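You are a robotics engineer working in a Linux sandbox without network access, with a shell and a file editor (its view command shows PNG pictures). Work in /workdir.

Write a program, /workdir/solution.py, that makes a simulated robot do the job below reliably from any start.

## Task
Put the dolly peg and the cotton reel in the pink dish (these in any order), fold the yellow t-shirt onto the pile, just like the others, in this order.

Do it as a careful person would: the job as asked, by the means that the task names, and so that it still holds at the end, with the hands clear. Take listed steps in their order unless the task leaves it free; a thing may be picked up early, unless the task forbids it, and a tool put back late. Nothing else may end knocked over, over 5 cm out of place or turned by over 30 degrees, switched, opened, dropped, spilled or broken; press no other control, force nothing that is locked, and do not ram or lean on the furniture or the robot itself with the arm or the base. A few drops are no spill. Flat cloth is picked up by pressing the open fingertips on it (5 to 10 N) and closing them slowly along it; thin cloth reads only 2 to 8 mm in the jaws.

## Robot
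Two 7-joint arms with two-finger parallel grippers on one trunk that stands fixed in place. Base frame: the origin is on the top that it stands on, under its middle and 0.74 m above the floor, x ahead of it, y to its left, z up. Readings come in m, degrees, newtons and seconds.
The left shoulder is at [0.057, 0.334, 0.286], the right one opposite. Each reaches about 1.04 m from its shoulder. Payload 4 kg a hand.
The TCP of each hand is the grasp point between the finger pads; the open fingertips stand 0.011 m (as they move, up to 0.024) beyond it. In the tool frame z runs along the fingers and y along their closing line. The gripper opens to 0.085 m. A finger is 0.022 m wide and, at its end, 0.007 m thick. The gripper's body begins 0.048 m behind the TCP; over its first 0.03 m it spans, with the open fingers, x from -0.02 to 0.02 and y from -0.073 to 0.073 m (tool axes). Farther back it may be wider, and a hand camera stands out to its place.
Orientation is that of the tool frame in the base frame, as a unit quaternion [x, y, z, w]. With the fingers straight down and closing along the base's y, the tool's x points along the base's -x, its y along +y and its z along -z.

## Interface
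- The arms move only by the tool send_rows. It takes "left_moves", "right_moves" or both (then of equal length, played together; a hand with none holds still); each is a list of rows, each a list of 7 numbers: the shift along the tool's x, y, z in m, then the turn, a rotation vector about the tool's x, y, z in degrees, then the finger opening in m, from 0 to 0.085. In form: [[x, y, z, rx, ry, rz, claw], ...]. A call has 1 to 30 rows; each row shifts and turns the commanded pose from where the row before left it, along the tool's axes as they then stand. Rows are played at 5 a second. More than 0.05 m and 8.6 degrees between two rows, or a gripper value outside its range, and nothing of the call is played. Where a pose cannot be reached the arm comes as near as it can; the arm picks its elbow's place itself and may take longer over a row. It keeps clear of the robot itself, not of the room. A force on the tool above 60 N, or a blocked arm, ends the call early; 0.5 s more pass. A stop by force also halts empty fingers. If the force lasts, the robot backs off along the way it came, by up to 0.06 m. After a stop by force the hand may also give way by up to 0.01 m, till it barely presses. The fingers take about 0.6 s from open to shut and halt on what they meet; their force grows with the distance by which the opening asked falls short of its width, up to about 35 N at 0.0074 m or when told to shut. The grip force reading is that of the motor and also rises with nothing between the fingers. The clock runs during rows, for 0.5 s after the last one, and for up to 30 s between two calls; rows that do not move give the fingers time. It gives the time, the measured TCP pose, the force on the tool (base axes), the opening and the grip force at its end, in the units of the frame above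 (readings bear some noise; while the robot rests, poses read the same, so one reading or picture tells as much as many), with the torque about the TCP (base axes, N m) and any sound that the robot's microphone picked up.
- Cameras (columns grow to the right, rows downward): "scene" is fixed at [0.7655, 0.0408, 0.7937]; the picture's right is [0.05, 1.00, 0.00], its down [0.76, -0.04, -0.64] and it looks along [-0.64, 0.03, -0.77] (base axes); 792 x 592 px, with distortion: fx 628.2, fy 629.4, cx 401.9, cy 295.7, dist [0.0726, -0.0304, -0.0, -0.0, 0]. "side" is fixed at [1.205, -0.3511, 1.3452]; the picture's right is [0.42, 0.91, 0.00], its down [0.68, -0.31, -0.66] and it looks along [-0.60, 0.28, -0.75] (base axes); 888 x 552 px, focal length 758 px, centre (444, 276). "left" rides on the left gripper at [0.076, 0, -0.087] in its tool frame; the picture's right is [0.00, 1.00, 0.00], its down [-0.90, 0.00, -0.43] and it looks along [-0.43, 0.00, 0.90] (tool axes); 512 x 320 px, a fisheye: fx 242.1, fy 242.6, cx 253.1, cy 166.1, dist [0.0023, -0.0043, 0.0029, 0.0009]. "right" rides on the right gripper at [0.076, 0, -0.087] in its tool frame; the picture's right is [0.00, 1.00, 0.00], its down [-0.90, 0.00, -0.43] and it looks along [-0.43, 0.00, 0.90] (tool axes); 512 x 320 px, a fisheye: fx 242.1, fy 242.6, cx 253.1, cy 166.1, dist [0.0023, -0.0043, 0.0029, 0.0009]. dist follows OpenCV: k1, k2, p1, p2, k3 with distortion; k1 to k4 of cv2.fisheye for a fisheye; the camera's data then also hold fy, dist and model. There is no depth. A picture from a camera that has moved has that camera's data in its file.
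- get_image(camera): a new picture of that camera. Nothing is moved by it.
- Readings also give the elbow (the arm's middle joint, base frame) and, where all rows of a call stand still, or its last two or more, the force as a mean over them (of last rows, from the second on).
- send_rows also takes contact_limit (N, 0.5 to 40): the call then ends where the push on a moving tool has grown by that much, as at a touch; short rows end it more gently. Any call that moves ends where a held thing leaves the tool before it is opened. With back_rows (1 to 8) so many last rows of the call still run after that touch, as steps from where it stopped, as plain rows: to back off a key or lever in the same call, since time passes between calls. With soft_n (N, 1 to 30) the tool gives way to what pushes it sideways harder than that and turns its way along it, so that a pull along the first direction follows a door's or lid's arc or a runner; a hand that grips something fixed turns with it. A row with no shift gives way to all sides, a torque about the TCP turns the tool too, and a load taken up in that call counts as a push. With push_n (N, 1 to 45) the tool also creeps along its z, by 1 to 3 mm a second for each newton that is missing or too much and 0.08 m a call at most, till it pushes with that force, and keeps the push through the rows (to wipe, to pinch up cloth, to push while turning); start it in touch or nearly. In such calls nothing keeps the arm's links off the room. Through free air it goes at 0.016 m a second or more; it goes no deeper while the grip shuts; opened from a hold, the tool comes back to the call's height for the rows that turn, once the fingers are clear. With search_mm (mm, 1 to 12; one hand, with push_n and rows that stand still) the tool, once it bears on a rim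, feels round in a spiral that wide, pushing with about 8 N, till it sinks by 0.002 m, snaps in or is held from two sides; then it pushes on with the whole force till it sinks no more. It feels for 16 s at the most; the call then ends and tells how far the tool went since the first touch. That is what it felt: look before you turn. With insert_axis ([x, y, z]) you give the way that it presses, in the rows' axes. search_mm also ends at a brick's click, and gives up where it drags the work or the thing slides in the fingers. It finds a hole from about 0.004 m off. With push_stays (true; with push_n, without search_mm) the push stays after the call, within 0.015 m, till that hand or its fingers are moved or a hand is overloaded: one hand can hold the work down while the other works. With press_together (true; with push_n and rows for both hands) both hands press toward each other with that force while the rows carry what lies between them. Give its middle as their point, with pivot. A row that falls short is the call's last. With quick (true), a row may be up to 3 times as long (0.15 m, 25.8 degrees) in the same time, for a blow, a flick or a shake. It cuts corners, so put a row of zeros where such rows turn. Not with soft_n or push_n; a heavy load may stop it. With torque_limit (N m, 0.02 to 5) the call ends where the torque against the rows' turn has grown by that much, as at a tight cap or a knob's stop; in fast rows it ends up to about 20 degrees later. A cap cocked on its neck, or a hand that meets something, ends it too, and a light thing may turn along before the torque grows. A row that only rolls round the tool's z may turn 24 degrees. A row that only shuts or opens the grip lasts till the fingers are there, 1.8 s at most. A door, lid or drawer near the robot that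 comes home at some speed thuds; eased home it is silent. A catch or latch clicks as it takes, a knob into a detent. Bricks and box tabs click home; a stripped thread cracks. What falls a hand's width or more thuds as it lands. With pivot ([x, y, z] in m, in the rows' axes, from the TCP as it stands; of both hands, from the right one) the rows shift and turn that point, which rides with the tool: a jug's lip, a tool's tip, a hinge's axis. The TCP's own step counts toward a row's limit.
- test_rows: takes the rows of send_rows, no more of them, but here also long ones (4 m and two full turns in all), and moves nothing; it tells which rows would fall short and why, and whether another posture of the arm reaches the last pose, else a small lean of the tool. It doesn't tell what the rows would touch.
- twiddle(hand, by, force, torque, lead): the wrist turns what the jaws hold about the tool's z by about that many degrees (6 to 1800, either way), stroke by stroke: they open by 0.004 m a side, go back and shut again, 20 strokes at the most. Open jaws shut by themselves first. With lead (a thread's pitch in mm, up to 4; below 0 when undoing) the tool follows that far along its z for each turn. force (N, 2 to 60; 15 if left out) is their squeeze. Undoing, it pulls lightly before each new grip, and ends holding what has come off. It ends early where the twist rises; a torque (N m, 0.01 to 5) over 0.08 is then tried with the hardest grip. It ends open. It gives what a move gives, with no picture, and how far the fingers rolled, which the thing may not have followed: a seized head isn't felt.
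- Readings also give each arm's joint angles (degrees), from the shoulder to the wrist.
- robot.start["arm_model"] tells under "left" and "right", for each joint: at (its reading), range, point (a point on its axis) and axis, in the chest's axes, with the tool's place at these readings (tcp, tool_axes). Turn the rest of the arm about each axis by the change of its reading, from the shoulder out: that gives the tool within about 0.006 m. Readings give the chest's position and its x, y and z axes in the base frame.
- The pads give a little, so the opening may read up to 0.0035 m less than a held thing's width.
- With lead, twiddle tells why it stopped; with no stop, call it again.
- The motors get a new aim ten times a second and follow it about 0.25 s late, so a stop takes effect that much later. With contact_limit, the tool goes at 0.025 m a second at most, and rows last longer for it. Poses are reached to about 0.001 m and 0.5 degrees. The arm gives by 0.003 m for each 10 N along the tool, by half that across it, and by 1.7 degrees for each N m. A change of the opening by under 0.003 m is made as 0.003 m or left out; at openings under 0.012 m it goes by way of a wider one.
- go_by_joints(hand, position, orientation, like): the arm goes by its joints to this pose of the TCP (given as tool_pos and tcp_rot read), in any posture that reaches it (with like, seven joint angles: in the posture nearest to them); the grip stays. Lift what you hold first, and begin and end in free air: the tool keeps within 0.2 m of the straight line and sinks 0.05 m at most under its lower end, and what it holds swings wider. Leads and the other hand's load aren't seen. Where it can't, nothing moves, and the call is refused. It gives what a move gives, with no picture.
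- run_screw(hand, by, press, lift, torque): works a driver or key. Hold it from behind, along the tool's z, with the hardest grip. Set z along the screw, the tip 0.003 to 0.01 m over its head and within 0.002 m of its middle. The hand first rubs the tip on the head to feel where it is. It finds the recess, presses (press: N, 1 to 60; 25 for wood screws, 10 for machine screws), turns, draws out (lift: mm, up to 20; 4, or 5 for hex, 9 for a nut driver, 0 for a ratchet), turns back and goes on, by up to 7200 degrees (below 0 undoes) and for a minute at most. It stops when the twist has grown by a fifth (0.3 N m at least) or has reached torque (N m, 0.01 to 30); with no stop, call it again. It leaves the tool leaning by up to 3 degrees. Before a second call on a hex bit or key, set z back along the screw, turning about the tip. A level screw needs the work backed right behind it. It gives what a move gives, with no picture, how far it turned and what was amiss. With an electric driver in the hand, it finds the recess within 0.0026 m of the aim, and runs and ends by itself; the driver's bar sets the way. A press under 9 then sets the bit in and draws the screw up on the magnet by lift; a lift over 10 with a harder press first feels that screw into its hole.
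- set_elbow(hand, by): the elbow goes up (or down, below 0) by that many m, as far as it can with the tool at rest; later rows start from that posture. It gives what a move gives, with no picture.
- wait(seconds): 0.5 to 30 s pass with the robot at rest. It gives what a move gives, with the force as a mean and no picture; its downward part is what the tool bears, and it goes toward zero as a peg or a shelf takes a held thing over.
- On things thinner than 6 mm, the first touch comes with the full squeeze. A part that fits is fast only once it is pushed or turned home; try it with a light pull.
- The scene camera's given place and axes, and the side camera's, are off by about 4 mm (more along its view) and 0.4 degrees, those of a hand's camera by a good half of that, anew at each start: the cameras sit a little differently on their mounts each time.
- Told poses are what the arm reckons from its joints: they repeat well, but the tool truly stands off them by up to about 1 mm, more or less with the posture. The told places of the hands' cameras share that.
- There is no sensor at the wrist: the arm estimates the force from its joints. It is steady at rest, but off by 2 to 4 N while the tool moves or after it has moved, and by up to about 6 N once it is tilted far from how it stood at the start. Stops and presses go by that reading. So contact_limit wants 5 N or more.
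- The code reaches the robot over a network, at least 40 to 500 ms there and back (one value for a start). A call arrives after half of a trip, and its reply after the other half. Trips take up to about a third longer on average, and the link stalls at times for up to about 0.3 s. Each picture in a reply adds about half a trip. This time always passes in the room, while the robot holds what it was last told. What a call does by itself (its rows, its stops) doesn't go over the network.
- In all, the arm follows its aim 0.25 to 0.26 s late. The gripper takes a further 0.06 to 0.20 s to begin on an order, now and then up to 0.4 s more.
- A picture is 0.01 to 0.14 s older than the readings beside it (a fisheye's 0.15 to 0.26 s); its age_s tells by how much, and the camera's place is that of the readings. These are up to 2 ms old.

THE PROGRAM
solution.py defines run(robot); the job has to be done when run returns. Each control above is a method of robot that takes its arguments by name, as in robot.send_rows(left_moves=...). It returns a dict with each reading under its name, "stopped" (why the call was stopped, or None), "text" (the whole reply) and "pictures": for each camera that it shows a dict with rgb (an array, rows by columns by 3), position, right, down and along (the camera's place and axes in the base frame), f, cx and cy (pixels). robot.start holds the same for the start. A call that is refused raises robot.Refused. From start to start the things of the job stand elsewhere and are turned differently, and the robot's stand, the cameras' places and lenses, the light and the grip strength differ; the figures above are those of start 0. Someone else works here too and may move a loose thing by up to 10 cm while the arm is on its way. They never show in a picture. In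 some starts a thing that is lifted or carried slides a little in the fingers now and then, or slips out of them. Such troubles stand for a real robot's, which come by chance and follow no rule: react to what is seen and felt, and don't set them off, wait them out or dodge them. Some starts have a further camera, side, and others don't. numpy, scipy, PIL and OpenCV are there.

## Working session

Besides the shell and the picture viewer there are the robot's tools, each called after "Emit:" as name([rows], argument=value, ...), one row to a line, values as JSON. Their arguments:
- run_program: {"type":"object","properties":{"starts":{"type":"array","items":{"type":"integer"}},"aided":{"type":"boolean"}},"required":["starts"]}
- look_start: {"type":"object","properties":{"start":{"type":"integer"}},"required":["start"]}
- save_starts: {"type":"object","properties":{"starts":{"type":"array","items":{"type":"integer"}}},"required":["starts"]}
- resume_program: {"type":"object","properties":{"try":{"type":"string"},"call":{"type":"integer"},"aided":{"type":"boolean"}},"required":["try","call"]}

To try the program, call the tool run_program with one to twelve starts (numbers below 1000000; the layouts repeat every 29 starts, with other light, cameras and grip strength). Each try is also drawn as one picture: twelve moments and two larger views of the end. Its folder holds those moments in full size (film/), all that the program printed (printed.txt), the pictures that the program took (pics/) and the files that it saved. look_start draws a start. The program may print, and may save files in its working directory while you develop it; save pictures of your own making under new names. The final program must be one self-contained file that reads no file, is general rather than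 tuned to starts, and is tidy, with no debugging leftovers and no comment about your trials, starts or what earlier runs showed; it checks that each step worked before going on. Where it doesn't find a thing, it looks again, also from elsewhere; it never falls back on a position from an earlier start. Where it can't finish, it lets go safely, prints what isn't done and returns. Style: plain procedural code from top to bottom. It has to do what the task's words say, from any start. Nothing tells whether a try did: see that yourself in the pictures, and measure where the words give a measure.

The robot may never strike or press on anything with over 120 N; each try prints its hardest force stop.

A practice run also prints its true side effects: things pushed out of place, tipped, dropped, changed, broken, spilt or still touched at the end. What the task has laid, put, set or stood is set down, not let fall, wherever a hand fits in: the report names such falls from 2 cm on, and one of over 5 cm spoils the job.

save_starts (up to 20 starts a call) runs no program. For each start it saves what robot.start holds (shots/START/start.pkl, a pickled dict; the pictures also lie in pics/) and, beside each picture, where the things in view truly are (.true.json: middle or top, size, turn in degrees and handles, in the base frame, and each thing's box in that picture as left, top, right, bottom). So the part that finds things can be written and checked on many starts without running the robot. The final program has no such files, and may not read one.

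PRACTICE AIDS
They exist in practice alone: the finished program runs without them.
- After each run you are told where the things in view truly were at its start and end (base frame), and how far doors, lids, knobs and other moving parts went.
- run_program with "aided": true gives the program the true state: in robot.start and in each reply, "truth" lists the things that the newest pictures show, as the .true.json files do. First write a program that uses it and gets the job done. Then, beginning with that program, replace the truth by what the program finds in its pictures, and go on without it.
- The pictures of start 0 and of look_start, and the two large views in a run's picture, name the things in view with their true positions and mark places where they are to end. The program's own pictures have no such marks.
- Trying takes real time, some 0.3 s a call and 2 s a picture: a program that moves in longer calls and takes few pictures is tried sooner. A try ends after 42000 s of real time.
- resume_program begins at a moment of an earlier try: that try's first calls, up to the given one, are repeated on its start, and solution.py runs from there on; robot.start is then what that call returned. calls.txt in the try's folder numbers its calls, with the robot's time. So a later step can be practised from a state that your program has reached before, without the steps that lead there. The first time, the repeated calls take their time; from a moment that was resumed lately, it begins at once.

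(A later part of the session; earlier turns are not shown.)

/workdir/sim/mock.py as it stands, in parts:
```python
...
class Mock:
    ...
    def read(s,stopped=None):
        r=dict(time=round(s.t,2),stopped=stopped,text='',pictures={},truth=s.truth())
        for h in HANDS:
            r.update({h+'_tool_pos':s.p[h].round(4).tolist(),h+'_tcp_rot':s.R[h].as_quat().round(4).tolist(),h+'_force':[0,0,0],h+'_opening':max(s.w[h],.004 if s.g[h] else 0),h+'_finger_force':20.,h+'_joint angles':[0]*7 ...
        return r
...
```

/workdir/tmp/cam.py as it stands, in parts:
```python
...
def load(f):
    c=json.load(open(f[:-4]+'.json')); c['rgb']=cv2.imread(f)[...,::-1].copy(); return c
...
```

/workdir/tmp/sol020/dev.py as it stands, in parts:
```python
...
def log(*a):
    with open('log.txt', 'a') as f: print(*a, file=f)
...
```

```bash
cd /workdir; sed -n 331,581p sol/4_cloth.py; cat sol/9_run.py; cat sol/dev.py; cat sol/variants.py
```

```text
        carry(robot, {first: [[x + 0.08, y + SIDE[first] * 0.2, 0.03]]})
        let_go(robot, [first])
    if pinch_corner(robot, second, spot, outward, 0.008):
        span = min(np.linalg.norm(now[first][:2] - now[second][:2]) + 0.3 * now[first][2] - 0.02, 0.45)
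        routes = hang_and_lay(np.array([[max(x - 0.09, 0.15), y + SIDE[hand] * span / 2] for hand in HANDS]), 0.32)
        carry(robot, {hand: [raised(now[hand][:3], 0.09), *route] for hand, route in zip(HANDS, routes)})


def fold_over(frame, sign, grips):
    """Routes that lay a side of the shirt over its middle, for fingertips at two places on it."""
    return [[[*place(frame, [sign * (FOLD + 0.005), along]), max(0.9 * (across - FOLD), 0.01) + 0.008],
             [*place(frame, [sign * (2 * FOLD - across), along]), 0.018]] for across, along in grips]


def lay_flat(robot, frame, spots, swing):
    """Hang the shirt by a sleeve and a hem corner, lay it flat the other way up and fold that side in."""
    near, (x, y) = SIDE[now["hands"][0]], now["work"]
    overhangs = spots[1][0] > now["table"][1][0] - 0.035  # then the hem is pinched short of its corner
    grips = np.array([V["sleeve"], (0.115, 0.385 if overhangs else 0.41)])
    goal = (np.array([x, y + near * 0.21]), -near * np.pi / 2)
    turn = wrap(goal[1] - frame[1])
    routes = [[[*spot, 0.1, 0]] + [[*point, turn] for point in lay + fold] for spot, lay, fold in
              zip(spots, hang_and_lay(place(goal, grips * [near, 1]), 0.46, swing), fold_over(goal, near, grips))]
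    cost, takes, ways = plan_pair(np.c_[spots, [0.008] * 2], frame[1], routes, [now["hands"]])
    if cost > 1.5:
        cost, takes, ways = plan_pair(np.c_[spots, [0.008] * 2], frame[1], routes, [now["hands"]], range(-45, 46, 15))
    log('grips', grips.ravel(), 'goal', goal, 'spots', np.ravel(spots))
    if cost > 8 or not pinch(robot, takes):
        put_down(robot)
        draw_out(robot, spots[1], bearing(spots[1] - now["cloth"]), 0.009)
        return False
    return (carry(robot, {hand: way[:-4] for hand, way in ways.items()})
            and carry(robot, {hand: way[-4:-2] for hand, way in ways.items()})
            and lay_down(robot, {hand: way[-2:] for hand, way in ways.items()}, 0.03, V["sweep1"]))


def spread(robot, view, mask, laid):
    """Take the next step that brings a crumpled shirt nearer to lying flat; true if that was to lay it flat."""
    central = abs(now["work"][1]) < 0.15  # there the shirt may lie either way round
    near, middle = SIDE[now["hands"][0]], view["xy"][mask].mean(axis=0)
    corner, outward = farthest_corner(view, mask, middle)
    if np.linalg.norm(corner - middle) < 0.13:
        draw_out(robot, *notch_of(view, mask), 0.018)
        return False
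    sides = [side for side in (find_side(view, mask, way) for way in (1, -1)) if side]
    if sides:
        _, way, frame, spots = max(sides, key=lambda side: side[0])
        same_hem_corner = laid and np.linalg.norm(spots[1] - now["work"] + [0.06, near * 0.2]) < 0.045
        if same_hem_corner or way != near and not central:
            corner, outward, spots = spots[0], bearing(spots[0] - middle), None
        else:
            now["hands"] = HANDS[::int(way)]
    else:
        frame, spots = find_hung_by_sleeves(view, mask, near if central else -near)
        if np.linalg.norm(corner - middle) > 0.2:  # what hung lowest is most likely a sleeve
            corner, outward = corner_of(view, mask, unit(0), 0.019)
    if spots is None:
        draw_out(robot, corner, outward, 0.009)
        return False
    return lay_flat(robot, frame, spots, swing=True)


# ---------------------------------------------------------------- folding

def time_left(needed=0):
    return now["reply"]["time"] + needed < TIME_ALLOWED


def fold_far_side(robot, frame, spots, excess):
    """Draw the shirt outward by its open side and fold that in, abreast of the other fold."""
    far = -SIDE[now["hands"][0]]
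    grips = np.array([(V["far"][0] + excess / 2, 0.085), (V["far"][1], 0.404)])
    shift = max(min(now["table"][1][0] - 0.17, 0.33) - place(frame, [0, 0.21])[0], 0.03)
    goal = (frame[0] + [shift, 0], frame[1])
    routes = [[[*point, 0] for point in ([*spot, 0.018], [*place(goal, grip * [far, 1]), 0.018], *fold)]
              for spot, grip, fold in zip(spots, grips, fold_over(goal, far, grips))]
    _, takes, ways = plan_pair(np.c_[spots, [0.008] * 2], frame[1], routes, [now["hands"]])
    now["shirt"] = (place(goal, [0, 0.21]), goal[1])
    return pinch(robot, takes) and lay_down(robot, ways, 0.035, V["sweep1"])


def fold_sides(robot, view, mask):
    """Spread the shirt face down, as often as it takes, and fold both its sides in."""
    lays = 0  # how often in a row it has been laid flat
    while mask.any() and time_left() and not any(holding([hand]) for hand in HANDS):
        near, spots = SIDE[now["hands"][0]], None
        if lays:
            frame, length = find_laid(view, mask, near)
            fit = overlap(view, mask, place(frame, ONE_SIDE_FOLDED * [-near, 1]))
            spots = side_spots(view, mask, frame, np.array([-near, 1]), HALF[[3, 6]]) if fit > 0.66 else None
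            show(robot, 'near %.2f %.3f' % (fit, length), view, mask, place(frame, ONE_SIDE_FOLDED * [-near, 1]), spots, cam=False)
        if spots is None:
            laid = spread(robot, view, mask, lays > 0)
        else:
            excess, wanted = np.linalg.norm(spots[0] - frame[0]) - 0.245, 0.88 if time_left(AFRESH) else 0.84
            smooth = fit > wanted and length > 0.39 and -0.03 < excess < 0.018
            face_up = print_shows(view, mask, (place(frame, [0, 0.18]), frame[1]), (0.15, 0.16))
            log('LOOK whole %.2f/%.2f up %d L %.3f excess %.3f' % (fit, wanted, face_up, length, excess), (local(frame, spots) * [-near, 1]).ravel(), np.degrees(frame[1]))
            laid = False
            if lays >= 3 and fit < wanted - 0.02 or lays >= 5 and not smooth:  # a pleat that this hold does not undo
                draw_out(robot, spots[0], bearing(spots[0] - now["cloth"]), 0.009)
            elif face_up or not smooth:
                laid = lay_flat(robot, frame, spots, swing=fit < 0.8)
            elif fold_far_side(robot, frame, spots, excess):
                return True
        lays = lays + 1 if laid else 0
        put_down(robot)
        view, mask = look_over(robot, now["work"] + [0.06, 0], 0.52)
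    return False


def measure(view, mask, like):
    """Frame at the middle of a folded shirt, turned about like another, its size and how square it is."""
    points = view["xy"][mask]
    angle = like[1] + wrap(box_of(points)[0][1] - like[1], np.pi / 2)
    low, high = np.percentile(local((0, angle), points), [0.5, 99.5], axis=0)
    return (place((0, angle), (low + high) / 2), angle), high - low, len(points) * view["cell"] ** 2 / np.prod(high - low)


def look_at_folded(robot, height, level, lengths):
    """The points and the size of the partly folded shirt if it is square and of such a length, else None."""
    view, mask = look_over(robot, now["shirt"][0], height, level)
    if not mask.any():
        return None
    now["shirt"], size, fill = measure(view, mask, now["shirt"])
    show(robot, 'folded %.3f %.3f %.2f' % (*size, fill), view, mask, place(now["shirt"], rectangle(size)))
    square = fill > V["fill"] and 0.15 < size[0] < V["wide"] or not time_left(AFRESH)
    return (view["xy"][mask], size) if square and lengths[0] < size[1] < lengths[1] else None


def midline(points, box, length):
    """The frame of a strip, set along the middle between its edges."""
    across, along = local(box, points).T
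    marks = np.linspace(-0.4, 0.4, 17) * length
    cuts = [across[np.abs(along - mark) < 0.004] for mark in marks]
    slope, offset = np.polyfit(marks, [(cut.min(initial=0) + cut.max(initial=0)) / 2 for cut in cuts], 1)
    return place(box, [offset, 0]), box[1] - slope


def fold_in_half(robot):
    """Draw the strip within reach of both hands and lay its hem just short of its collar end."""
    for _ in range(3):
        strip = look_at_folded(robot, 0.5, 0.008, (0.37, 0.46))
        if strip is None:
            return False
        length = strip[1][1]
        box = midline(strip[0], now["shirt"], length)
        log('midline', local(now["shirt"], box[0]), np.degrees(box[1] - now["shirt"][1]))
        across, along = local(box, strip[0]).T
        sides = np.percentile(across[np.abs(along - length / 2 + 0.03) < 0.015], [1, 99]) + [V["hemin"], -V["hemin"]]
        spots = np.array([(side, along[np.abs(across - side) < 0.012].max() - 0.024) for side in sides])
        aside, pull = abs(place(box, [0, -length / 2])[1]), 0
        while aside - pull > 0.335 or aside - pull > V["aside"] and gap_to(
                now["pile"], PACKET_SIZE, place(box, [(side, pull + 0.03) for side in (-0.09, 0, 0.09)])).min() > 0.015:
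            pull += 0.01
        crease = (spots[:, 1].mean() - length / 2 + V["short"]) / 2
        log('hem spots', spots.ravel(), 'pull', pull)
        routes = []
        for spot in spots:
            start = spot + [0, pull]
            goal = np.array([np.clip(spot[0], -V["hemspan"], V["hemspan"]), pull + 2 * crease - spot[1]])
            route = [(*spot, 0.075), (*start, 0.075)] if pull else [(*(spot - [0, 0.01]), 0.025)]
            route += [(*(start + share * (goal - start)), height)
                      for share, height in ((0.25, 0.12), (0.5, 0.155), (0.75, 0.115), (1, 0.024))]
            routes.append([[*place(box, step[:2]), step[2], 0] for step in route])
        _, takes, ways = plan_pair(np.c_[place(box, spots), [0.01] * 2], box[1] + np.pi / 2, routes,
                                   [HANDS, HANDS[::-1]], (-30, -15, 0, 15, 30))
        if pinch(robot, takes) and lay_down(robot, ways, 0.035, V["sweep2"]):
            now["shirt"] = (place(box, [0, pull - length / 4]), box[1])
            return True
        put_down(robot)
    return False


def routes_to_pile(box, length, spots, base):
    """Routes that lift the folded shirt by two spots at its collar end and draw it onto the pile, collar up.

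    From the table it is turned over on the way; from the top of the pile it is only laid anew.
    """
    pile, grip = now["pile"], spots[:, 1].mean()
    hang, over = length / 2 - grip - WIDE_PINCH / 2, 1 if base == 0 else -1
    turn, top = wrap(pile[1] + (1 + over) * np.pi / 2 - box[1]), PILE_TOP + hang + 0.07
    # A step: the place between the hands, its height, their turn, and how far the shirt has tipped over.
    steps = [(place(box, [0, grip + along]), base + height, 0, tip)
             for along, height, tip in ((0.03, 0.05, 15), (0.075, 0.085, 35))]
    begin, first, last = place(box, [0, length / 2 - 0.02]), PACKET_SIZE[1] / 2 + 0.03, length / 2 - hang + V["back"]
    steps += [(begin + share * (place(pile, [0, first]) - begin), top, turn * min(1.5 * share, 1), 90)
              for share in np.linspace(0, 1, 7)]
    steps += [(place(pile, [0, first + share * (last - first)]), PILE_TOP + V["endz"] + rise * (hang - 0.025), turn, 90 + over * tip)
              for share, rise, tip in ((0, 1, 0), (0.37, 0.85, 25), (0.68, 0.55, 50), (0.9, 0.17, 75), (1, 0, 90))]
    return np.array([[[*place((point, box[1] + by), [across, deeper * np.cos(np.radians(tip))]),
                       height - deeper * np.sin(np.radians(tip)), by] for point, height, by, tip in steps]
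                     for across, deeper in spots - [0, grip]])


def as_they_hang(spots, takes):
    """Where the pinched spots seem to lie on the hanging shirt, which swings aside as the hands lean."""
    downs = [(rotation(now[hand]) * rotation(take).inv()).apply([0, 0, -1])[0] for hand, take in takes.items()]
    first, second = (now[hand] for hand in takes)
    swing = np.mean(downs, axis=0)[:2] @ unit(bearing(second - first))
    log('shift', swing)
    return spots + swing * np.c_[[-0.012] * 2, 0.23 * spots[:, 0]]


def put_on_pile(robot, base):
    """Pinch both halves of the shirt, which lies that high, at the corners of its collar end and lay it on the pile."""
    for grip, inset, splay, tilt in V["grips"]:
        packet = look_at_folded(robot, 0.42, base + 0.015, (0.175, 0.26))
        if packet is None:
            return False
        box, (width, length) = now["shirt"], packet[1]
        across, along = local(box, packet[0]).T
        sides = np.percentile(across[along < 0.05 - length / 2], [1, 99]) + [inset, -inset]
        spots = np.array([(side, along[np.abs(across - side) < 0.01].min() + grip) for side in sides])
        log('spots', spots.ravel(), width, length)
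        cost, takes, ways = plan_pair(np.c_[place(box, spots), [base + 0.012] * 2], box[1] + np.pi / 2,
                                      routes_to_pile(box, length, spots, base), [HANDS, HANDS[::-1]],
                                      range(-30, 31, 10), splay, tilt * unit(box[1]))
        if cost > 8:
            return False
        if pinch(robot, takes, WIDE_PINCH) and carry(robot, {hand: way[:2] for hand, way in ways.items()}, 0.03):
            view, mask = cloth_in([take_picture(robot, hand) for hand in HANDS], box[0], base + 0.005)
            bare = ((place(box, [0, 0.025 - length / 2]), box[1]), (width, 0.04))
            under = view["known"] & (gap_to(*bare, view["xy"]) < 0)
            show(robot, 'lifted %d %d' % ((mask & under).sum(), under.sum()), view, mask, place(bare[0], rectangle(bare[1])))
            if (mask & under).sum() <= V["left"] * under.sum():
                if not carry(robot, {hand: way[2:-5] for hand, way in ways.items()}, 0.035):
                    return False
                show(robot, 'over')
                for way, route in zip(ways.values(), routes_to_pile(box, length, as_they_hang(spots, takes), base)):
                    way[:, :3] = route[:, :3]
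                now["shirt"] = now["pile"]
                return lay_down(robot, {hand: way[-5:] for hand, way in ways.items()}, 0.025, V["sweep3"], V["open3"])
            back = {hand: [way[0][:3], raised(takes[hand], 0.012)[:3]] for hand, way in ways.items()}
            lay_down(robot, back, 0.03, 0.02)
        put_down(robot)
    return False


def lies_neatly(robot):
    """Whether the shirt lies on the pile with its print up, square, and edge on edge with the others."""
    view, mask = look_over(robot, now["pile"][0], 0.42, PILE_TOP + 0.012)
    if not mask.any():
        return False
    ends = np.percentile(local(now["pile"], view["xy"][mask]), [0.3, 99.7], axis=0)
    over = ends * [[-1], [1]] - np.array(PACKET_SIZE) / 2
    box, size, fill = measure(view, mask, now["pile"])
    show(robot, 'end %.3f %.3f %.2f' % (*size, fill), view, mask, place(now['pile'], rectangle(PACKET_SIZE)))
    log('END', over.ravel(), np.degrees(box[1] - now['pile'][1]))
    off = max(np.abs(over).max(), np.abs(size - PACKET_SIZE).max())
    return print_shows(view, mask, box, size - 0.03) and fill > 0.85 and off < (V["off"] if time_left(AFRESH) else 0.025)


# ---------------------------------------------------------------- the job

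def begin(robot):
    now.clear()
    now.update({"grip": {hand: 0.085 for hand in HANDS}, "gain": {}, "pictures": [], "last seen": {}, "dish stood": [],
                "table": (np.array([-0.16, -0.4]), np.array([0.5, 0.4])),
                "room": (np.array([-0.2, -0.44]), np.array([0.6, 0.44]))})
    note(robot.start)


def find_shirt(robot):
    """The view from above and the mask of the shirt, wherever and however it lies, or None."""
    frame = find(robot, "shirt")
    return frame and look_over(robot, frame[0], 0.42, 0.02)


def fold_shirt(robot):
    """Fold the shirt onto the pile, starting over till it lies there neatly."""
    while time_left():
        now["pile"] = now.get("pile") or find_pile(robot)
        seen = find_shirt(robot)
        if now["pile"] is None or seen is None:
            return False
        choose_work_place()
        log('pile', now['pile'][0], np.degrees(now['pile'][1]), 'work', now['work'])
        stood = len(now["dish stood"])
        zone = ((now["work"] + [0.03, 0], np.pi / 2), (0.6, 0.5))
        for _ in range(2):
            make_room(robot, zone, seen[0]["xy"][seen[1]][::20])
        if gap_to(*zone, place(now["dish"], rectangle(DISH_SIZE))).min() < -0.03:
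            return False
        if len(now["dish stood"]) > stood:
            seen = find_shirt(robot) or seen
        if fold_sides(robot, *seen) and fold_in_half(robot):
            rest(robot, HANDS)
            bring_dish_back(robot, place(now["shirt"], np.mgrid[-0.1:0.11:0.02, -0.12:0.13:0.02].reshape(2, -1).T))
            now["pile"] = find_pile(robot) or now["pile"]
            if put_on_pile(robot, 0):
                neat = lies_neatly(robot) or put_on_pile(robot, PILE_TOP) and lies_neatly(robot)
                log('NEAT', neat)
                if neat or not time_left(AFRESH):
                    return neat
        log('AGAIN')
        put_down(robot)
        rest(robot, HANDS)
        now["pictures"] = [take_picture(robot, hand) for hand in HANDS] + now["pictures"][2:]
    return False


def run(robot):
    begin(robot)
    survey(robot)
    log('table', now['table'], now['room'])
    undone = []
    for name in ("reel", "peg"):
        if not put_in_dish(robot, name):
            undone.append(f"the {name} is not in the dish")
    if undone or not fold_shirt(robot):
        undone.append("the t-shirt is not folded onto the pile")
    if "dish" in now and not bring_dish_back(robot):
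        undone.append("the dish is not back in its place")
    rest(robot, HANDS)
    print("Not done: " + "; ".join(undone) if undone else "Done.")


import time as _time, json as _json, traceback as _tb
np.set_printoptions(precision=3, suppress=True, linewidth=220)
_T0 = _time.time()
def log(*a):
    with open('log.txt', 'a') as f: print(*a, file=f)
def _truth(r):
    t = r.get('truth')
    return t if isinstance(t, list) else (t or {}).get('things', [])
class Spy:
    def __init__(s, robot): s.r = robot; s.start = robot.start; s.Refused = robot.Refused; s.n = 0; s.truth = {t['name']: t for t in _truth(robot.start)}
    def __getattr__(s, name):
        def call(**kw):
            import inspect
            who = '/'.join(f.function for f in inspect.stack(0)[1:5] if f.function not in ('move', 'set_grip', '<listcomp>', 'run', '_run'))
            s.n += 1
            if _time.time() - _T0 > V.get('limit', 7000): raise TimeoutError
            try: r = getattr(s.r, name)(**kw)
            except s.Refused as e: log(s.n, name, who, 'REFUSED', e); raise
            for t in _truth(r): s.truth[t['name']] = t
            if V.get('dz') and 'left_tool_pos' in r:
                r = dict(r)
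                for h in HANDS: r[h + '_tool_pos'] = [round(a - b, 4) for a, b in zip(r[h + '_tool_pos'], (0, 0, V['dz']))]
            opts = {k: (len(v) if k.endswith('moves') else v) for k, v in kw.items() if k not in ('position', 'orientation', 'like')}
            line = f"{s.n} t={r.get('time', 0):.1f} real={_time.time() - _T0:.0f} {who} {opts}"
            if name == 'get_image':
                with open('state_%03d.json' % s.n, 'w') as f: _json.dump({'poses': {h: now[h].tolist() for h in HANDS}, 'open': {h: width_in(h) for h in HANDS}, 'gain': {h: g.tolist() for h, g in now['gain'].items()}, 'table': np.array(now['table']).tolist(), 'truth': _truth(r), 'who': who}, f)
            elif 'left_tool_pos' in r:
                for h in HANDS:
                    if h + '_moves' in kw or kw.get('hand') == h:
                        line += f"\n      {h[0]} {r[h + '_tool_pos']} F{r[h + '_force']} o{r[h + '_opening']} g{r[h + '_finger_force']} q{[round(q) for q in r[h + '_joint angles']]}"
                if r['stopped']: line += '\n      STOP ' + str(r['stopped'])
                for l in r['text'].split('\n'):
                    if l and not l.startswith(('time', 'left_', 'right_', 'chest', 'truth')) and 'joints allow' not in l: line += '\n      # ' + l[:300]
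            log(line)
            return r
        return call
_run = run
def run(robot):
    global SPY
    SPY = Spy(robot)
    try: _run(SPY)
    except Exception:
        log(_tb.format_exc()); print(_tb.format_exc()[-300:])
import os as _os
try: START = int(_os.getcwd().split('start')[-1])
except ValueError: START = 0
V = dict(aside=0.15, notch=0.02, tee=0.85, sleeve=(0.204, 0.085), swing=True, hem=(0.115, 0.41), far=(0.211, 0.118), whole=0.89, wide=0.208, fill=0.84, sweep1=0.04, sweep2=0.05, sweep3=0.06, open3=0.05, tx=0.9, hemin=0.017, hemspan=0.072, short=0.05, grips=((0.027, 0.02, 27, 0.18), (0.022, 0.017, 35, 0.22), (0.024, 0.02, 10, 0.12)), left=0.15, back=-0.01, endz=0.02, off=0.02, limit=40000)
if _os.path.exists('/workdir/sol/variants.py'): exec(open('/workdir/sol/variants.py').read())
_shown = [0]
def robot0(): return SPY
def show(robot, tag, view=None, mask=None, outline=None, spots=None, cam=True):
    _shown[0] += 1; name = 'v%02d_%s' % (_shown[0], tag.split()[0])
    if view is not None:
        im = view['rgb'][..., ::-1].copy(); im[~view['known']] //= 2
        im[cv2.Canny(mask.astype('u1') * 255, 1, 2) > 0] = (255, 0, 0)
        if outline is not None: cv2.polylines(im, [((outline - view['xy'][0, 0]) / view['cell'])[:, ::-1].astype('i4')], True, (0, 0, 255), 1)
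        for p in ([] if spots is None else spots): cv2.circle(im, tuple(int(v) for v in ((p - view['xy'][0, 0]) / view['cell'])[::-1]), 4, (255, 0, 255), -1)
        cv2.putText(im, tag, (4, im.shape[0] - 8), 0, .55, (0, 0, 255), 2); cv2.imwrite(name + '_top.png', im)
    import inspect
    callers = [f.function for f in inspect.stack(0)[1:4]]
    if tag == 'down' and 'put_on_pile' in callers and now['left'][2] > 0.045:
        for h in HANDS: robot.get_image(camera=h)
    if cam and tag.split()[0] in ('down', 'lifted', 'over', 'end') and not {'lay_flat', 'fold_far_side'} & set(callers):
        spot = np.r_[now['pile'][0] if tag[:3] in ('end', 'ove', 'pus') or tag == 'down' and now['left'][2] > 0.045 else now['work'] + [0.08, 0], 0.1]; best = None
        for cam in ('scene', 'side'):
            c = robot.start['pictures'].get(cam)
            if c:
                d = spot - c['position']; z = d @ c['along']; h, w = c['rgb'].shape[:2]
                room = min((w / 2 - abs(d @ c['right']) / z * c['f']), (h / 2 - abs(d @ c['down']) / z * c['f'])) * z / c['f']
                score = min(room, .33) - .02 * z
                if best is None or score > best[0]: best = (score, cam)
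        p = robot.get_image(camera=best[1])['pictures'][best[1]]; cv2.imwrite(name + '_cam.png', p['rgb'][..., ::-1])
    t = SPY.truth.get('yellow t-shirt', {})
    log('SHOW', tag, {k: t.get(k) for k in ('centre', 'own_corners', 'neck', 'lies_open', 'top_z')})

_plan = plan
def plan(ways, start=None):
    if start: return _plan(ways, start)
    tr = _plan(ways); n = len(next(iter(tr.values())))
    for h in tr:
        c = [strain(h, tr[h][k, :6], tr[OTHER[h]][k, :6] if OTHER[h] in tr else None)[0] for k in range(n)]
        if max(c) > 0.8: log('   STRAIN', h, np.round(max(c), 2), int(np.argmax(c)), '/', n, tr[h][np.argmax(c), :6])
    return tr


_neat = lies_neatly
def lies_neatly(robot):
    neat = _neat(robot); log('REALLY', neat)
    return neat and not V.get('again')
V.update(limit=21000, again=True)
```

```bash
cd /workdir/runs; python - <<'E'
import re,glob,collections
for b in ('016','017','018','019','020'):
    print(b)
    for d in sorted(glob.glob(b+'_start*')):
        try: L=re.findall(r'^\d+ t=([\d.]+) real=(\d+)',open(d+'/log.txt').read(),re.M)
        except FileNotFoundError: continue
        L=[(float(a),float(c)) for a,c in L if float(a)>0]
        if not L: continue
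        marks=[]
        for T in (150,300,500,700,900,1100):
            x=[c for a,c in L if a>=T]
            if x: marks.append('%d:%d'%(T,x[0]))
        print('  ',d,L[-1],'%.1f'%(L[-1][1]/L[-1][0]),' '.join(marks))
E
nproc
```

```text
016
   016_start0 (21.5, 44.0) 2.0 
017
   017_start1 (21.0, 46.0) 2.2 
018
   018_start0 (786.6, 16452.0) 20.9 150:584 300:4460 500:8714 700:15116
   018_start10 (712.8, 17036.0) 23.9 150:1076 300:4472 500:11279 700:16783
   018_start11 (238.3, 884.0) 3.7 150:510
   018_start16 (660.9, 14886.0) 22.5 150:588 300:4306 500:11040
   018_start18 (738.0, 17007.0) 23.0 150:943 300:4599 500:11658 700:16686
   018_start20 (560.2, 13285.0) 23.7 150:936 300:4676 500:12726
   018_start21 (565.8, 14013.0) 24.8 150:595 300:5193 500:12708
   018_start23 (796.0, 14068.0) 17.7 150:591 300:4169 500:10722 700:13308
   018_start24 (514.9, 11479.0) 22.3 150:1395 300:5123 500:11420
   018_start25 (641.6, 13515.0) 21.1 150:717 300:4821 500:11303
   018_start27 (705.7, 17080.0) 24.2 150:944 300:4850 500:12590 700:16937
   018_start28 (629.9, 14490.0) 23.0 150:966 300:4964 500:11130
019
   019_start30 (887.7, 17012.0) 19.2 150:1275 300:5665 500:9523 700:13483
   019_start303 (612.7, 12322.0) 20.1 150:1166 300:5590 500:10051
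   019_start32 (959.0, 17016.0) 17.7 150:578 300:3960 500:8120 700:12080 900:15583
   019_start33 (699.3, 13099.0) 18.7 150:690 300:5114 500:10021
   019_start37 (907.2, 16635.0) 18.3 150:592 300:4540 500:8899 700:13043 900:16612
   019_start39 (667.0, 12310.0) 18.5 150:581 300:4755 500:9409
   019_start40 (998.9, 6619.0) 6.6 150:593 300:4233 500:4961 700:5631 900:6292
   019_start43 (468.9, 7741.0) 16.5 150:640 300:4883
   019_start44 (877.9, 17322.0) 19.7 150:632 300:5077 500:9942 700:13865
   019_start51 (548.9, 10999.0) 20.0 150:1946 300:6102 500:10448
   019_start55 (663.9, 12414.0) 18.7 150:627 300:5292 500:9710
   019_start60 (816.0, 15385.0) 18.9 150:580 300:5214 500:9570 700:13635
020
   020_start58 (958.7, 21360.0) 22.3 150:610 300:4657 500:10656 700:15785 900:20553
   020_start61 (1159.8, 21380.0) 18.4 150:535 300:1986 500:6829 700:11252 900:15074 1100:19668
   020_start62 (990.8, 21006.0) 21.2 150:679 300:4500 500:9826 700:14300 900:18857
   020_start63 (1110.2, 21004.0) 18.9 150:548 300:3023 500:8120 700:12931 900:16680 1100:20760
   020_start64 (996.5, 21023.0) 21.1 150:581 300:4022 500:9233 700:14116 900:18746
   020_start65 (912.5, 21158.0) 23.2 150:955 300:4972 500:10425 700:14906 900:20878
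   020_start67 (317.9, 1284.0) 4.0 150:590 300:1215
   020_start69 (1060.7, 21229.0) 20.0 150:510 300:2507 500:7460 700:13056 900:17600
   020_start70 (997.8, 21020.0) 21.1 150:574 300:4576 500:10363 700:14989 900:18778
   020_start73 (1068.7, 21087.0) 19.7 150:618 300:3967 500:9923 700:14133 900:18818
   020_start75 (945.7, 21158.0) 22.4 150:616 300:4867 500:10538 700:15252 900:19888
   020_start77 (950.2, 21033.0) 22.1 150:1111 300:4991 500:10990 700:14944 900:19549
2
```

```bash
cd /workdir/runs; python - <<'E'
import json,glob,numpy as np
for d in sorted(glob.glob('020_start*')):
    last=None; out=[]
    for f in sorted(glob.glob(d+'/state_*.json'),key=lambda s:int(s.split('_')[-1][:-5])):
        s=json.load(open(f))
        for t in s['truth']:
            if 'pile' in t['name']:
                c=np.array(t.get('centre',t.get('top',[0,0,0]))[:2]); tr=t.get('turn')
                if last is not None and np.linalg.norm(c-last)>0.003: out.append('%s %s d=%s'%(f.split('_')[-1][:-5],s['who'][:70],np.round(c-last,3)))
                last=c
    print(d); [print('    ',o) for o in out]
E
cat /workdir/tmp/sq.py | head -40
```

```text
020_start58
020_start61
020_start62
020_start63
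020_start64
020_start65
020_start67
020_start69
020_start70
020_start73
020_start75
020_start77
import glob,re,sys
for d in sorted(glob.glob('/workdir/runs/'+sys.argv[1]+'_start*')):
    out=[];t=0
    for l in open(d+'/log.txt'):
        m=re.match(r'\d+ t=([\d.]+)',l)
        if m and float(m[1])>0: t=float(m[1])
        w=l.split()
        if l.startswith('SHOW trail'): out.append('t')
        elif l.startswith('SHOW tee') and float(w[2])>=0.85: out.append('T')
        elif l.startswith('SHOW near'): out.append('%d'%round(100*float(w[2])))
        elif l.startswith('LOOK'): out[-1]+=('u' if w[4]=='1' else 'd')+'(%+.0f)'%(1000*float(w[8]))
        elif l.startswith('SHOW folded'): out.append('[%s %s %s %s]@%d'%('S' if float(w[3])>0.3 else 'P',w[2][2:],w[3][2:],w[4][2:],t))
        elif l.startswith('SHOW lifted'): out.append('lift%s'%w[2])
        elif l.startswith('SHOW end'): out.append('E(%s %s %s'%(w[2][2:],w[3][2:],w[4][2:]))
        elif l.startswith('END'): v=[float(x) for x in re.findall(r'-?[\d.]+(?:e-?\d+)?',l)];out.append('| %d %d %d %d | %d°)'%(*[round(1000*x) for x in v[:4]],v[4]))
        elif l.startswith('REALLY'): out.append('OK' if w[1]=='True' else 'NO')
        elif l.startswith('AGAIN'): out.append('||@%d\n      '%t)
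    print(d.split('start')[1].ljust(3),' '.join(out).replace('t t','tt').replace('t t','tt'))
```

```bash
cd /workdir/runs; python - <<'E'
import json,glob,numpy as np
s=json.load(open(sorted(glob.glob('020_start64/state_*.json'))[0]))
for t in s['truth']: print(t)
for d in sorted(glob.glob('020_start*')):
    last={}; out=[]
    for f in sorted(glob.glob(d+'/state_*.json'),key=lambda s:int(s.split('_')[-1][:-5])):
        s=json.load(open(f))
        for t in s['truth']:
            if any(k in t['name'] for k in ('yellow','peg','reel','dish')): continue
            c=np.array(t.get('centre',t.get('top',[0,0,0]))[:2]); n=t['name']
            if n in last and np.linalg.norm(c-last[n])>0.003: out.append('%s %s %s d=%s'%(n,f.split('_')[-1][:-5],s['who'][:70],np.round(c-last[n],3)))
            last[n]=c
    print(d); [print('    ',o) for o in out]
E
python /workdir/tmp/sq.py 020; python /workdir/tmp/sq.py 019
```

```text
{'name': 'dolly peg', 'centre': [0.35, -0.181, 0.008], 'size': [0.096, 0.016, 0.016], 'yaw': -3.0, 'tilt': 0, 'foot_top_z': [0.0, 0.016]}
{'name': 'dolly dish', 'top': [0.173, -0.025, 0.004], 'size': [0.086, 0.136], 'yaw': 75.0}
{'name': 'cotton reel', 'centre': [0.337, -0.053, 0.021], 'size': [0.032, 0.032, 0.042], 'yaw': -52.0, 'tilt': 0, 'foot_top_z': [0.0, 0.042]}
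{'name': 'yellow t-shirt', 'centre': [0.229, 0.139, 0.03], 'corners': [[0.131, 0.124, 0.05], [0.296, 0.028, 0.018], [0.325, 0.19, 0.002], [0.217, 0.237, 0.035]], 'top_z': 0.078, 'own_corners': [[0.262, 0.155, 0.002], [0.296, 0.107, 0.002], [0.284, 0.147, 0.023], [0.205, 0.115, 0.001]], 'lies_open': 0.21, 'neck': [0.25, 0.07, 0.003]}
020_start58
020_start61
020_start62
020_start63
020_start64
020_start65
020_start67
020_start69
020_start70
020_start73
     folded teal t-shirt 196 show/lay_down/put_on_pile/fold_shirt d=[-0.014 -0.003]
     folded teal t-shirt 368 take_picture/put_on_pile/fold_shirt d=[-0.003  0.008]
     folded red t-shirt 368 take_picture/put_on_pile/fold_shirt d=[-0.003  0.009]
020_start75
020_start77
58  tt 78d(+14) 94u(-3) 82d(-23) t 55 t 83d(-9) 92u(+6) 85d(+3) t 52 t 81d(-19) 91u(-3) 90d(+7) [S 187 404 92]@870 [P 186 200 97]@943
61  tt 76d(+11) 92u(-19) 85d(-36) t 73d(-1) 90u(-21) 91d(-16) [S 173 409 99]@627 [P 178 201 98]@701 lift0 E(188 198 96 | 5 6 8 -21 | 3°) NO [P 186 196 96]@761 ||@761
       tt 74d(-23) 91u(-29) 92d(-18) [S 174 416 97]@1043 [P 175 208 99]@1082 lift633 [P 178 206 98]@1114 lift334 [P 186 203 97]@1144
62  tt 84u(+5) 92d(-16) [S 178 415 98]@335 [P 187 213 94]@411 lift61 E(188 203 96 | 11 -23 0 13 | -2°) NO [P 186 202 96]@447 lift0 E(198 204 96 | 1 -12 26 2 | -2°) NO ||@482
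       ttttttt T 65 94u(-19) 79d(-55) t
63  tt ||@334
       t 66 t 79u(+9) 88d(+17) 86u(-1) 90d(-2) [S 175 407 96]@658 [P 180 197 96]@732 lift422 [P 186 197 95]@761 lift0 E(192 186 94 | 2 -10 15 -18 | 0°) NO [P 190 185 94]@816 lift0 E(199 185 95 | 12 -28 13 -2 | 0°) NO ||@850
       tt 83u(+8) 91d(+8)
64  tt 77d(+9) 92u(+6) 86d(-43) t 60 t 73 t 73 t 78d(+14) 84u(+12) 88d(+0) 91u(+8) 94d(+0) [S 176 417 98]@840 [P 172 209 99]@880 lift21 E(186 254 86 | 31 -29 3 54 | 12°) NO [P 185 251 86]@930 lift0 E(190 267 82 | 26 12 6 27 | 20°) NO ||@970
      
65  tt 75d(+2) ttt T 70d(-46) 81d(+1) 93u(-11) 87d(+1) 91u(-1) 91d(-3) [S 172 407 97]@658 [P 174 198 98]@698 lift0 E(177 211 96 | -2 1 6 -5 | 1°) OK [P 177 208 97]@753 lift0 E(185 205 95 | -4 -13 16 4 | -1°) OK ||@789
       tt
67  
69  ttt 84u(+8) 91d(+6) [S 181 412 98]@467 [P 187 203 95]@545 lift724 [P 198 202 94]@577 lift0 E(191 232 87 | 44 -10 0 21 | 22°) NO [P 190 230 87]@647 lift0 E(206 323 81 | 66 5 10 83 | 26°) NO ||@688
       ttt T tt T
70  tt 67 ttttt 66 t 77u(-8) 90d(-34) 88u(-4) 87d(-11) 92u(-5) 89d(-4) [S 174 408 95]@787 [P 177 200 96]@853 lift0 E(176 190 96 | -2 -10 4 -15 | -1°) NO [P 173 188 97]@894 lift0 E(182 199 98 | -5 -19 15 7 | -5°) OK ||@925
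       t
73  ttt T 86u(-26) 92d(-15) [S 170 415 00]@394 [P 174 202 99]@456 lift459 [P 182 200 99]@483 lift0 E(189 291 85 | -12 -11 31 92 | -7°) NO [P 187 289 85]@530 ||@530
       t 70d(-2) 92u(-20) 91d(-11) [S 178 417 99]@758 [P 180 214 99]@839 lift481 [P 189 214 96]@868 lift0 E(201 189 94 | 13 -15 14 -9 | -6°) NO [P 200 187 94]@911 [P 201 187 93]@950 lift0 E(234 176 91 | 52 -30 7 -6 | -7°) NO ||@989
      
75  tt T 63 85d(-21) 93u(-7) 91d(+7) [S 176 412 95]@383 [P 178 203 97]@424 lift1769 [P 180 200 97]@456 lift1092 [P 192 200 97]@480 lift0 E(191 206 97 | 6 8 11 -16 | 0°) OK [P 189 205 97]@522 lift0 E(196 201 96 | -2 -4 24 -3 | -4°) NO ||@566
       t 91d(+6) [S 163 417 00]@696 [P 164 208 99]@733 lift0 E(169 202 98 | -5 -11 4 1 | -3°) OK [P 167 201 98]@786 lift0 E(184 200 98 | -6 -7 28 8 | -10°) NO ||@822
       t 79d(+7)
77  tt 82d(+6) 83u(-1) 84d(+1) t 70d(+8) 88u(-14) 86d(-3) 87u(+0) 89d(-2) [S 173 413 92]@578 [P 174 198 95]@648 lift0 E(178 209 93 | 0 6 5 -11 | 2°) OK [P 176 206 93]@694 lift0 E(182 206 93 | 2 -17 7 8 | -4°) OK ||@727
       ttttt
30  tt 73d(+3) 93u(-1) 92d(-7) [S 190 409 92]@335 [P 174 216 98]@377 lift0 E(185 213 96 | -15 -12 31 14 | -5°) ||@435
       tttt 75u(-14) 80d(+16) 88u(+2) 80 tt T 74d(-61) 83d(+5)
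303 tt 76d(+8) 69u(-34) 83d(-2) 74u(-32) 83d(+4) 80u(-6) 87d(+0) [S 152 408 94]@500 [P 155 215 95]@570 lift0 E(159 194 97 | -18 -16 4 -5 | -3°)
32  ttt 82u(-12) 91d(-18) [S 170 411 00]@386 [P 183 205 97]@428 lift0 E(189 196 96 | 5 18 26 -6 | -22°) ||@466
       ttt T ||@665
       t T tttttt
33  tt 61 tt T 83d(-10) 93u(-19) 93d(-21) [S 184 418 00]@537 [P 193 206 96]@616 lift0 E(213 241 83 | -9 6 54 21 | -2°)
37  tttttttttt T 63 89u(-22) 91d(-25) 86u(-1) 86d(-10) [S 162 405 97]@797 [P 162 220 98]@860 lift97 E(174 210 98 | 7 1 -7 -5 | -2°)
39  tt T 80d(+1) 87u(+2) 75d(-29) 80u(-55) 82d(-18) 80u(-18) 84d(-20) 78u(-33) 85d(-7) [S 154 401 98]@548 [P 157 213 99]@619 lift0 E(155 225 85 | 6 -18 -8 15 | 9°)
40  ttt T T T T T T T T T T T T T T T T T T T ||@966
      
43  tt 80d(-7) 86u(-16) 92d(-20) [S 182 414 97]@344 [P 184 212 99]@378 lift0 E(191 200 96 | 5 -12 13 -3 | -1°)
44  ttttttttttttttt T
51  tt 72 t 73u(-10) 85d(-49) 89u(+12) 91d(+7) [S 180 410 97]@434 [P 182 212 98]@484 lift0 E(185 209 98 | 15 -14 -2 8 | 1°)
55  tt 68d(-11) t 71u(-8) 73d(-10) 87u(-29) 87d(-19) [S 160 404 96]@539 [P 160 204 99]@577 lift0 E(174 200 96 | -7 -23 7 8 | 0°)
60  tttttttttt T 72u(-46) 71d(-49) 87u(-5) 91d(-18) [S 180 416 00]@700 [P 183 211 98]@769 lift0 E(197 197 96 | -5 34 25 -45 | -4°)
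```

```bash
cd /workdir/tmp; diff <(sed -n '/^def fold_in_half/,/^def routes_to_pile/p' sol019/4_cloth.py) <(sed -n '/^def fold_in_half/,/^def routes_to_pile/p' sol020/4_cloth.py); grep '^V = ' sol019/dev.py; cat sol019/variants.py; diff <(sed -n '/^def let_go/,/^def put_down/p' sol019/4_cloth.py) <(sed -n '/^def let_go/,/^def put_down/p' sol020/4_cloth.py); cat hem2.py; python hem2.py $(cd ../runs; ls -d 020_start*); grep -h "teal" ../runs/020_start65/state_0[0-9][0-9].json | python -c "
import sys,json,re
s=sys.stdin.read()
print(re.findall(r'\{\"name\": \"folded teal[^}]*\}',s)[:1])"
```

```text
36c36
< def routes_to_pile(box, length, spots):
---
> def routes_to_pile(box, length, spots, base):
V = dict(aside=0.15, notch=0.02, tee=0.85, sleeve=(0.204, 0.085), swing=True, hem=(0.115, 0.41), far=(0.211, 0.118), whole=0.89, wide=0.208, fill=0.84, sweep1=0.025, sweep2=0.05, sweep3=0.05, hemin=0.017, hemspan=0.072, short=0.065, grips=((0.027, 0.02, 27, 0.18), (0.022, 0.017, 35, 0.22), (0.024, 0.02, 10, 0.12)), left=0.15, back=-0.01, endz=0.02, off=0.025, limit=40000)
V.update(limit=17000)
_s = [39, 40, 32, 30, 303, 60, 33, 37, 44, 51, 55, 43]
_k = _s.index(START) if START in _s else 0
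V.update(sweep1=(0.025, 0.045)[_k % 2])
1c1
< def let_go(robot, hands, sweep=(0, 0)):
---
> def let_go(robot, hands, sweep=(0, 0), opening=0.03):
3c3
<     set_grip(robot, {hand: [0.03] for hand in hands})
---
>     set_grip(robot, {hand: [opening] for hand in hands})
17c17
< def lay_down(robot, ways, pace, sweep):
---
> def lay_down(robot, ways, pace, sweep, opening=0.03):
23c23
<     let_go(robot, HANDS, sweep * onward)
---
>     let_go(robot, HANDS, sweep * onward, opening)
from ld import *
import re,ast
unit=G['unit']
for r in sys.argv[1:]:
    d='/workdir/runs/'+r;L=open(d+'/log.txt').read().split('\n')
    F=[];out='';on=False
    for i,l in enumerate(L):
        if l.startswith('SHOW folded'): F.append((list(map(float,l.split()[2:5])),ast.literal_eval(l[l.index('{'):])))
        if l.startswith('spots'):
            on=True;sp=np.array(re.findall(r'\[(.*)\]',l)[0].split(),float).reshape(2,2);strip=[f for f in F if f[0][1]>.3][-1][0];sz,T=F[-1]
        if on and l.startswith('pair'):
            v=[np.array(x.split(),float) for x in re.findall(r'\[([^\]]*)\]',l)];h=re.findall(r'left|right',l);p0,p1=v[0][:2],v[2][:2]
            ang=np.arctan2(*(p1-p0)[::-1])-np.arctan2(*(sp[1]-sp[0])[::-1])+np.pi/2
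            fr=(p0-G['place']((0,ang),sp[0]),ang)
            loc=lambda p:G['local'](fr,np.array(p)[...,:2])+[0,sz[1]/2]
            hem=loc(T['own_corners'][:2]);hem=hem[np.argsort(hem[:,0])]
            mm=lambda v:' '.join('%3.0f'%(1000*x) for x in np.ravel(v))
            out=f'{r[1:3]}/{r[9:]:3s} {"R" if v[0][2]>.03 else "T"} S {mm(strip[:2])} P {mm(sz[:2])} 2L-Ls {mm(2*sz[1]-strip[1])} hem {mm(hem[:,1])} neck {mm(loc(T["neck"])[1])} spots {mm(sp[:,1]+sz[1]/2)} c{l.split()[1]} lean %2.0f %2.0f '%tuple(np.degrees([np.linalg.norm(v[0][4:]),np.linalg.norm(v[2][4:])]))
            h0=h[0][0]
        if on and re.match(r'\d+ t=',l) and ('push_n' in l or 'carry' in l):
            w=[re.findall(r' o([0-9.]+)',L[i+k])[0] for k in (1,2) if re.match(r'\s+[lr] \[',L[i+k])]
            out+=('P' if 'push_n' in l else 'c')+'/'.join('%.1f'%(1000*float(x)) for x in (w if h0=='l' else w[::-1]))+' '
        if on and l.startswith('SHOW lifted'): out+='L'+l.split()[2]+' '
        if on and (l.startswith('END') or l.startswith('SHOW folded')): print(out);on=False
20/61  T S 173 409 P 178 201 2L-Ls  -7 hem   9   4 neck   5 spots  32  25 c1.67 lean 49 34 P7.2/7.9 c6.5/6.8 L0 c4.3/6.1 c4.3/6.1 c4.3/6.5 
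20/61  T S 173 409 P 186 196 2L-Ls -17 hem 229 190 neck 207 spots  23  33 c0.09 lean  0  4 P2.9/3.2 c2.5/3.2 
20/61  T S 174 416 P 175 208 2L-Ls   0 hem  26  14 neck   3 spots  32  24 c1.15 lean 41 30 P4.0/6.8 c3.6/6.1 L633 c3.6/6.1 
20/61  T S 174 416 P 178 206 2L-Ls  -4 hem  12  14 neck   3 spots  33  19 c1.10 lean 38 27 P8.6/6.8 c7.6/4.3 L334 c7.6/4.3 
20/62  T S 178 415 P 187 213 2L-Ls  11 hem  46  23 neck   0 spots  40  19 c1.36 lean 26 41 P3.9/3.9 c3.5/3.5 L61 c3.1/3.5 c2.7/3.5 
20/62  R S 178 415 P 186 202 2L-Ls -11 hem  12  18 neck   1 spots  24  36 c0.40 lean 10 30 P6.2/7.0 c5.1/6.2 L0 c5.1/6.2 c5.1/6.2 
20/63  T S 175 407 P 180 197 2L-Ls -13 hem   7  21 neck  -1 spots  30  28 c0.39 lean 26 19 P4.1/7.6 c3.6/6.9 L422 c3.6/6.9 
20/63  T S 175 407 P 186 197 2L-Ls -13 hem   7  16 neck  -3 spots  34  27 c0.44 lean 20 27 P6.4/8.4 c4.8/7.6 L0 c4.3/7.1 c4.3/7.1 
20/63  R S 175 407 P 190 185 2L-Ls -37 hem   9  16 neck  16 spots  22  36 c0.31 lean 10 26 P9.2/4.1 c8.4/4.1 L0 c8.4/4.1 c8.4/4.1 
20/64  T S 176 417 P 172 209 2L-Ls   1 hem   8  42 neck   6 spots  21  27 c0.38 lean 26 23 P4.8/3.2 c4.0/3.2 L21 c3.6/3.2 c3.6/3.2 
20/64  R S 176 417 P 185 251 2L-Ls  85 hem  30  -1 neck 154 spots  48  23 c0.30 lean 10 22 P8.8/3.6 c7.2/3.6 L0 c7.2/3.6 c7.2/3.6 
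20/65  T S 172 407 P 174 198 2L-Ls -11 hem  -4  -2 neck   3 spots  27  25 c0.37 lean 26 19 P8.5/8.5 c6.5/6.7 L0 c6.0/6.5 c6.0/6.7 
20/65  R S 172 407 P 177 208 2L-Ls   9 hem  14  14 neck  38 spots  30  29 c0.24 lean 16 16 P7.3/7.5 c6.5/6.7 L0 c6.5/6.5 c6.5/6.5 
20/69  T S 181 412 P 187 203 2L-Ls  -6 hem  -7  20 neck  16 spots  23  34 c0.54 lean 10 30 P6.8/6.8 c4.8/5.3 L724 c4.8/4.8 
20/69  T S 181 412 P 198 202 2L-Ls  -8 hem  -8  21 neck  25 spots  18  33 c1.77 lean 13 27 P4.8/6.8 c4.4/6.5 L0 c4.1/4.4 c4.1/4.4 
20/69  R S 181 412 P 190 230 2L-Ls  48 hem  81  32 neck 116 spots  53  20 c0.22 lean 13 10 P7.7/7.1 c4.8/6.8 L0 c4.8/6.8 c4.8/6.8 
20/70  T S 174 408 P 177 200 2L-Ls  -8 hem   1  31 neck   0 spots  27  26 c0.47 lean 23 23 P3.9/7.2 c3.6/6.9 L0 c3.3/6.3 c3.3/6.3 
20/70  R S 174 408 P 173 188 2L-Ls -32 hem   9  -1 neck  23 spots  31  23 c0.51 lean 10 37 P7.2/6.3 c6.3/6.0 L0 c6.3/5.1 c6.3/5.1 
20/73  T S 170 415 P 174 202 2L-Ls -11 hem  -3  -4 neck  -2 spots  26  33 c0.69 lean 37 16 P6.4/6.7 c5.3/6.4 L459 c5.3/6.4 
20/73  T S 170 415 P 182 200 2L-Ls -15 hem  -5  -6 neck   0 spots  28  18 c0.64 lean 34 24 P8.1/5.6 c6.4/4.8 L0 c5.9/4.5 c5.9/4.5 
20/73  T S 178 417 P 180 214 2L-Ls  11 hem  24  27 neck   1 spots  29  27 c0.82 lean 41 19 P3.9/3.9 c3.6/3.9 L481 c3.6/3.9 
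20/73  T S 178 417 P 189 214 2L-Ls  11 hem  15  28 neck  -0 spots  33  25 c0.85 lean 34 27 P6.4/3.9 c5.9/3.9 L0 c4.8/3.1 c4.8/3.1 
20/73  R S 178 417 P 200 187 2L-Ls -43 hem   7 -11 neck   6 spots  30  25 c1.92 lean 23 26 P0.0/0.0 P0.0/0.0 P0.0/0.0 
20/73  R S 178 417 P 201 187 2L-Ls -43 hem   5 -12 neck   4 spots  24  21 c1.84 lean 53 13 P7.6/4.5 c6.4/3.9 L0 c6.4/3.9 c5.9/3.9 
20/75  T S 176 412 P 178 203 2L-Ls  -6 hem   5  18 neck   4 spots  21  31 c0.33 lean 30 19 P6.4/4.5 c4.8/4.0 L1769 c4.8/4.0 
20/75  T S 176 412 P 180 200 2L-Ls -12 hem  10   5 neck   5 spots  19  23 c0.41 lean 27 27 P5.1/4.0 c4.8/4.0 L1092 c5.1/4.0 
20/75  T S 176 412 P 192 200 2L-Ls -12 hem   2   2 neck   4 spots  24  24 c0.32 lean 29 17 P7.2/6.7 c6.7/6.4 L0 c6.4/6.4 c6.1/6.4 
20/75  R S 176 412 P 189 205 2L-Ls  -2 hem  12   8 neck  34 spots  25  26 c0.64 lean 11 41 P0.3/3.5 P6.1 c3.2/3.2 L0 c3.2/2.9 c3.2/2.9 
20/75  T S 163 417 P 164 208 2L-Ls  -1 hem  31  30 neck  -0 spots  22  30 c0.46 lean 30 23 P4.0/7.2 c3.5/6.7 L0 c3.5/6.4 c3.5/6.4 
20/75  R S 163 417 P 167 201 2L-Ls -15 hem  10  16 neck  45 spots  34  21 c0.45 lean 10 30 P7.2/7.2 c6.1/6.7 L0 c6.1/6.4 c6.1/6.4 
20/77  T S 173 413 P 174 198 2L-Ls -17 hem  -5  15 neck   8 spots  40  25 c0.31 lean 26 19 P4.4/7.2 c3.6/6.5 L0 c3.2/6.1 c3.6/6.5 
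20/77  R S 173 413 P 176 206 2L-Ls  -1 hem  15  15 neck  39 spots  25  30 c0.22 lean 13 19 P4.4/6.1 c4.0/4.7 L0 c4.0/4.7 c4.0/4.7 
['{"name": "folded teal t-shirt", "centre": [0.316, 0.405, 0.031], "size": [0.189, 0.229, 0.021], "yaw": 83.0, "tilt": 0, "foot_top_z": [0.021, 0.042]}']
```

```bash
cd /workdir; python - <<'E'
import json,glob,collections
c=collections.Counter()
names=collections.Counter()
for f in glob.glob('shots/*/pics/*.true.json')+glob.glob('shots/*/*.true.json'):
    j=json.load(open(f))
    th=j if isinstance(j,list) else j.get('things',j)
    for t in th:
        names[t['name']]+=1
        if 'folded' in t['name'] or 'pile' in t['name']: c[(t['name'],tuple(t.get('size',())),round(t.get('yaw',0))%90)]+=1
print(names)
for k in sorted(c): print(k,c[k])
E
ls runs/020_start65 | head -30; cat runs/020_start65/printed.txt | tail -5
```

```text
Counter({'dolly peg': 116, 'dolly dish': 116, 'cotton reel': 116, 'yellow t-shirt': 116, 'pink dish': 100, 'folded teal t-shirt': 76, 'folded red t-shirt': 68})
('folded red t-shirt', (0.189, 0.229, 0.021), 0) 4
('folded red t-shirt', (0.189, 0.229, 0.021), 7) 4
('folded red t-shirt', (0.189, 0.229, 0.021), 9) 4
('folded red t-shirt', (0.189, 0.229, 0.021), 10) 4
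('folded red t-shirt', (0.189, 0.229, 0.021), 11) 8
('folded red t-shirt', (0.189, 0.229, 0.021), 14) 4
('folded red t-shirt', (0.189, 0.229, 0.021), 28) 4
('folded red t-shirt', (0.189, 0.229, 0.021), 55) 4
('folded red t-shirt', (0.189, 0.229, 0.021), 61) 4
('folded red t-shirt', (0.189, 0.229, 0.021), 69) 4
('folded red t-shirt', (0.189, 0.229, 0.021), 70) 4
('folded red t-shirt', (0.189, 0.229, 0.021), 74) 4
('folded red t-shirt', (0.189, 0.229, 0.021), 80) 4
('folded red t-shirt', (0.189, 0.229, 0.021), 85) 8
('folded red t-shirt', (0.189, 0.229, 0.021), 89) 4
('folded teal t-shirt', (0.189, 0.229, 0.021), 1) 4
('folded teal t-shirt', (0.189, 0.229, 0.021), 2) 4
('folded teal t-shirt', (0.189, 0.229, 0.021), 6) 4
('folded teal t-shirt', (0.189, 0.229, 0.021), 10) 4
('folded teal t-shirt', (0.189, 0.229, 0.021), 12) 4
('folded teal t-shirt', (0.189, 0.229, 0.021), 13) 12
('folded teal t-shirt', (0.189, 0.229, 0.021), 16) 4
('folded teal t-shirt', (0.189, 0.229, 0.021), 22) 4
('folded teal t-shirt', (0.189, 0.229, 0.021), 31) 4
('folded teal t-shirt', (0.189, 0.229, 0.021), 57) 4
('folded teal t-shirt', (0.189, 0.229, 0.021), 63) 4
('folded teal t-shirt', (0.189, 0.229, 0.021), 72) 4
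('folded teal t-shirt', (0.189, 0.229, 0.021), 73) 4
('folded teal t-shirt', (0.189, 0.229, 0.021), 76) 4
('folded teal t-shirt', (0.189, 0.229, 0.021), 83) 4
('folded teal t-shirt', (0.189, 0.229, 0.021), 88) 8
calls.txt
film
film.png
log.txt
pics
printed.txt
solution.py
state_004.json
state_005.json
state_007.json
state_008.json
state_011.json
state_013.json
state_015.json
state_017.json
state_022.json
state_028.json
state_030.json
state_032.json
state_034.json
state_036.json
state_041.json
state_048.json
state_051.json
state_053.json
state_055.json
state_058.json
state_067.json
state_070.json
state_072.json
  File "solution.py", line 1517, in call
    if _time.time() - _T0 > V.get('limit', 7000): raise TimeoutError
                                                  ^^^^^^^^^^^^^^^^^^
TimeoutError
```

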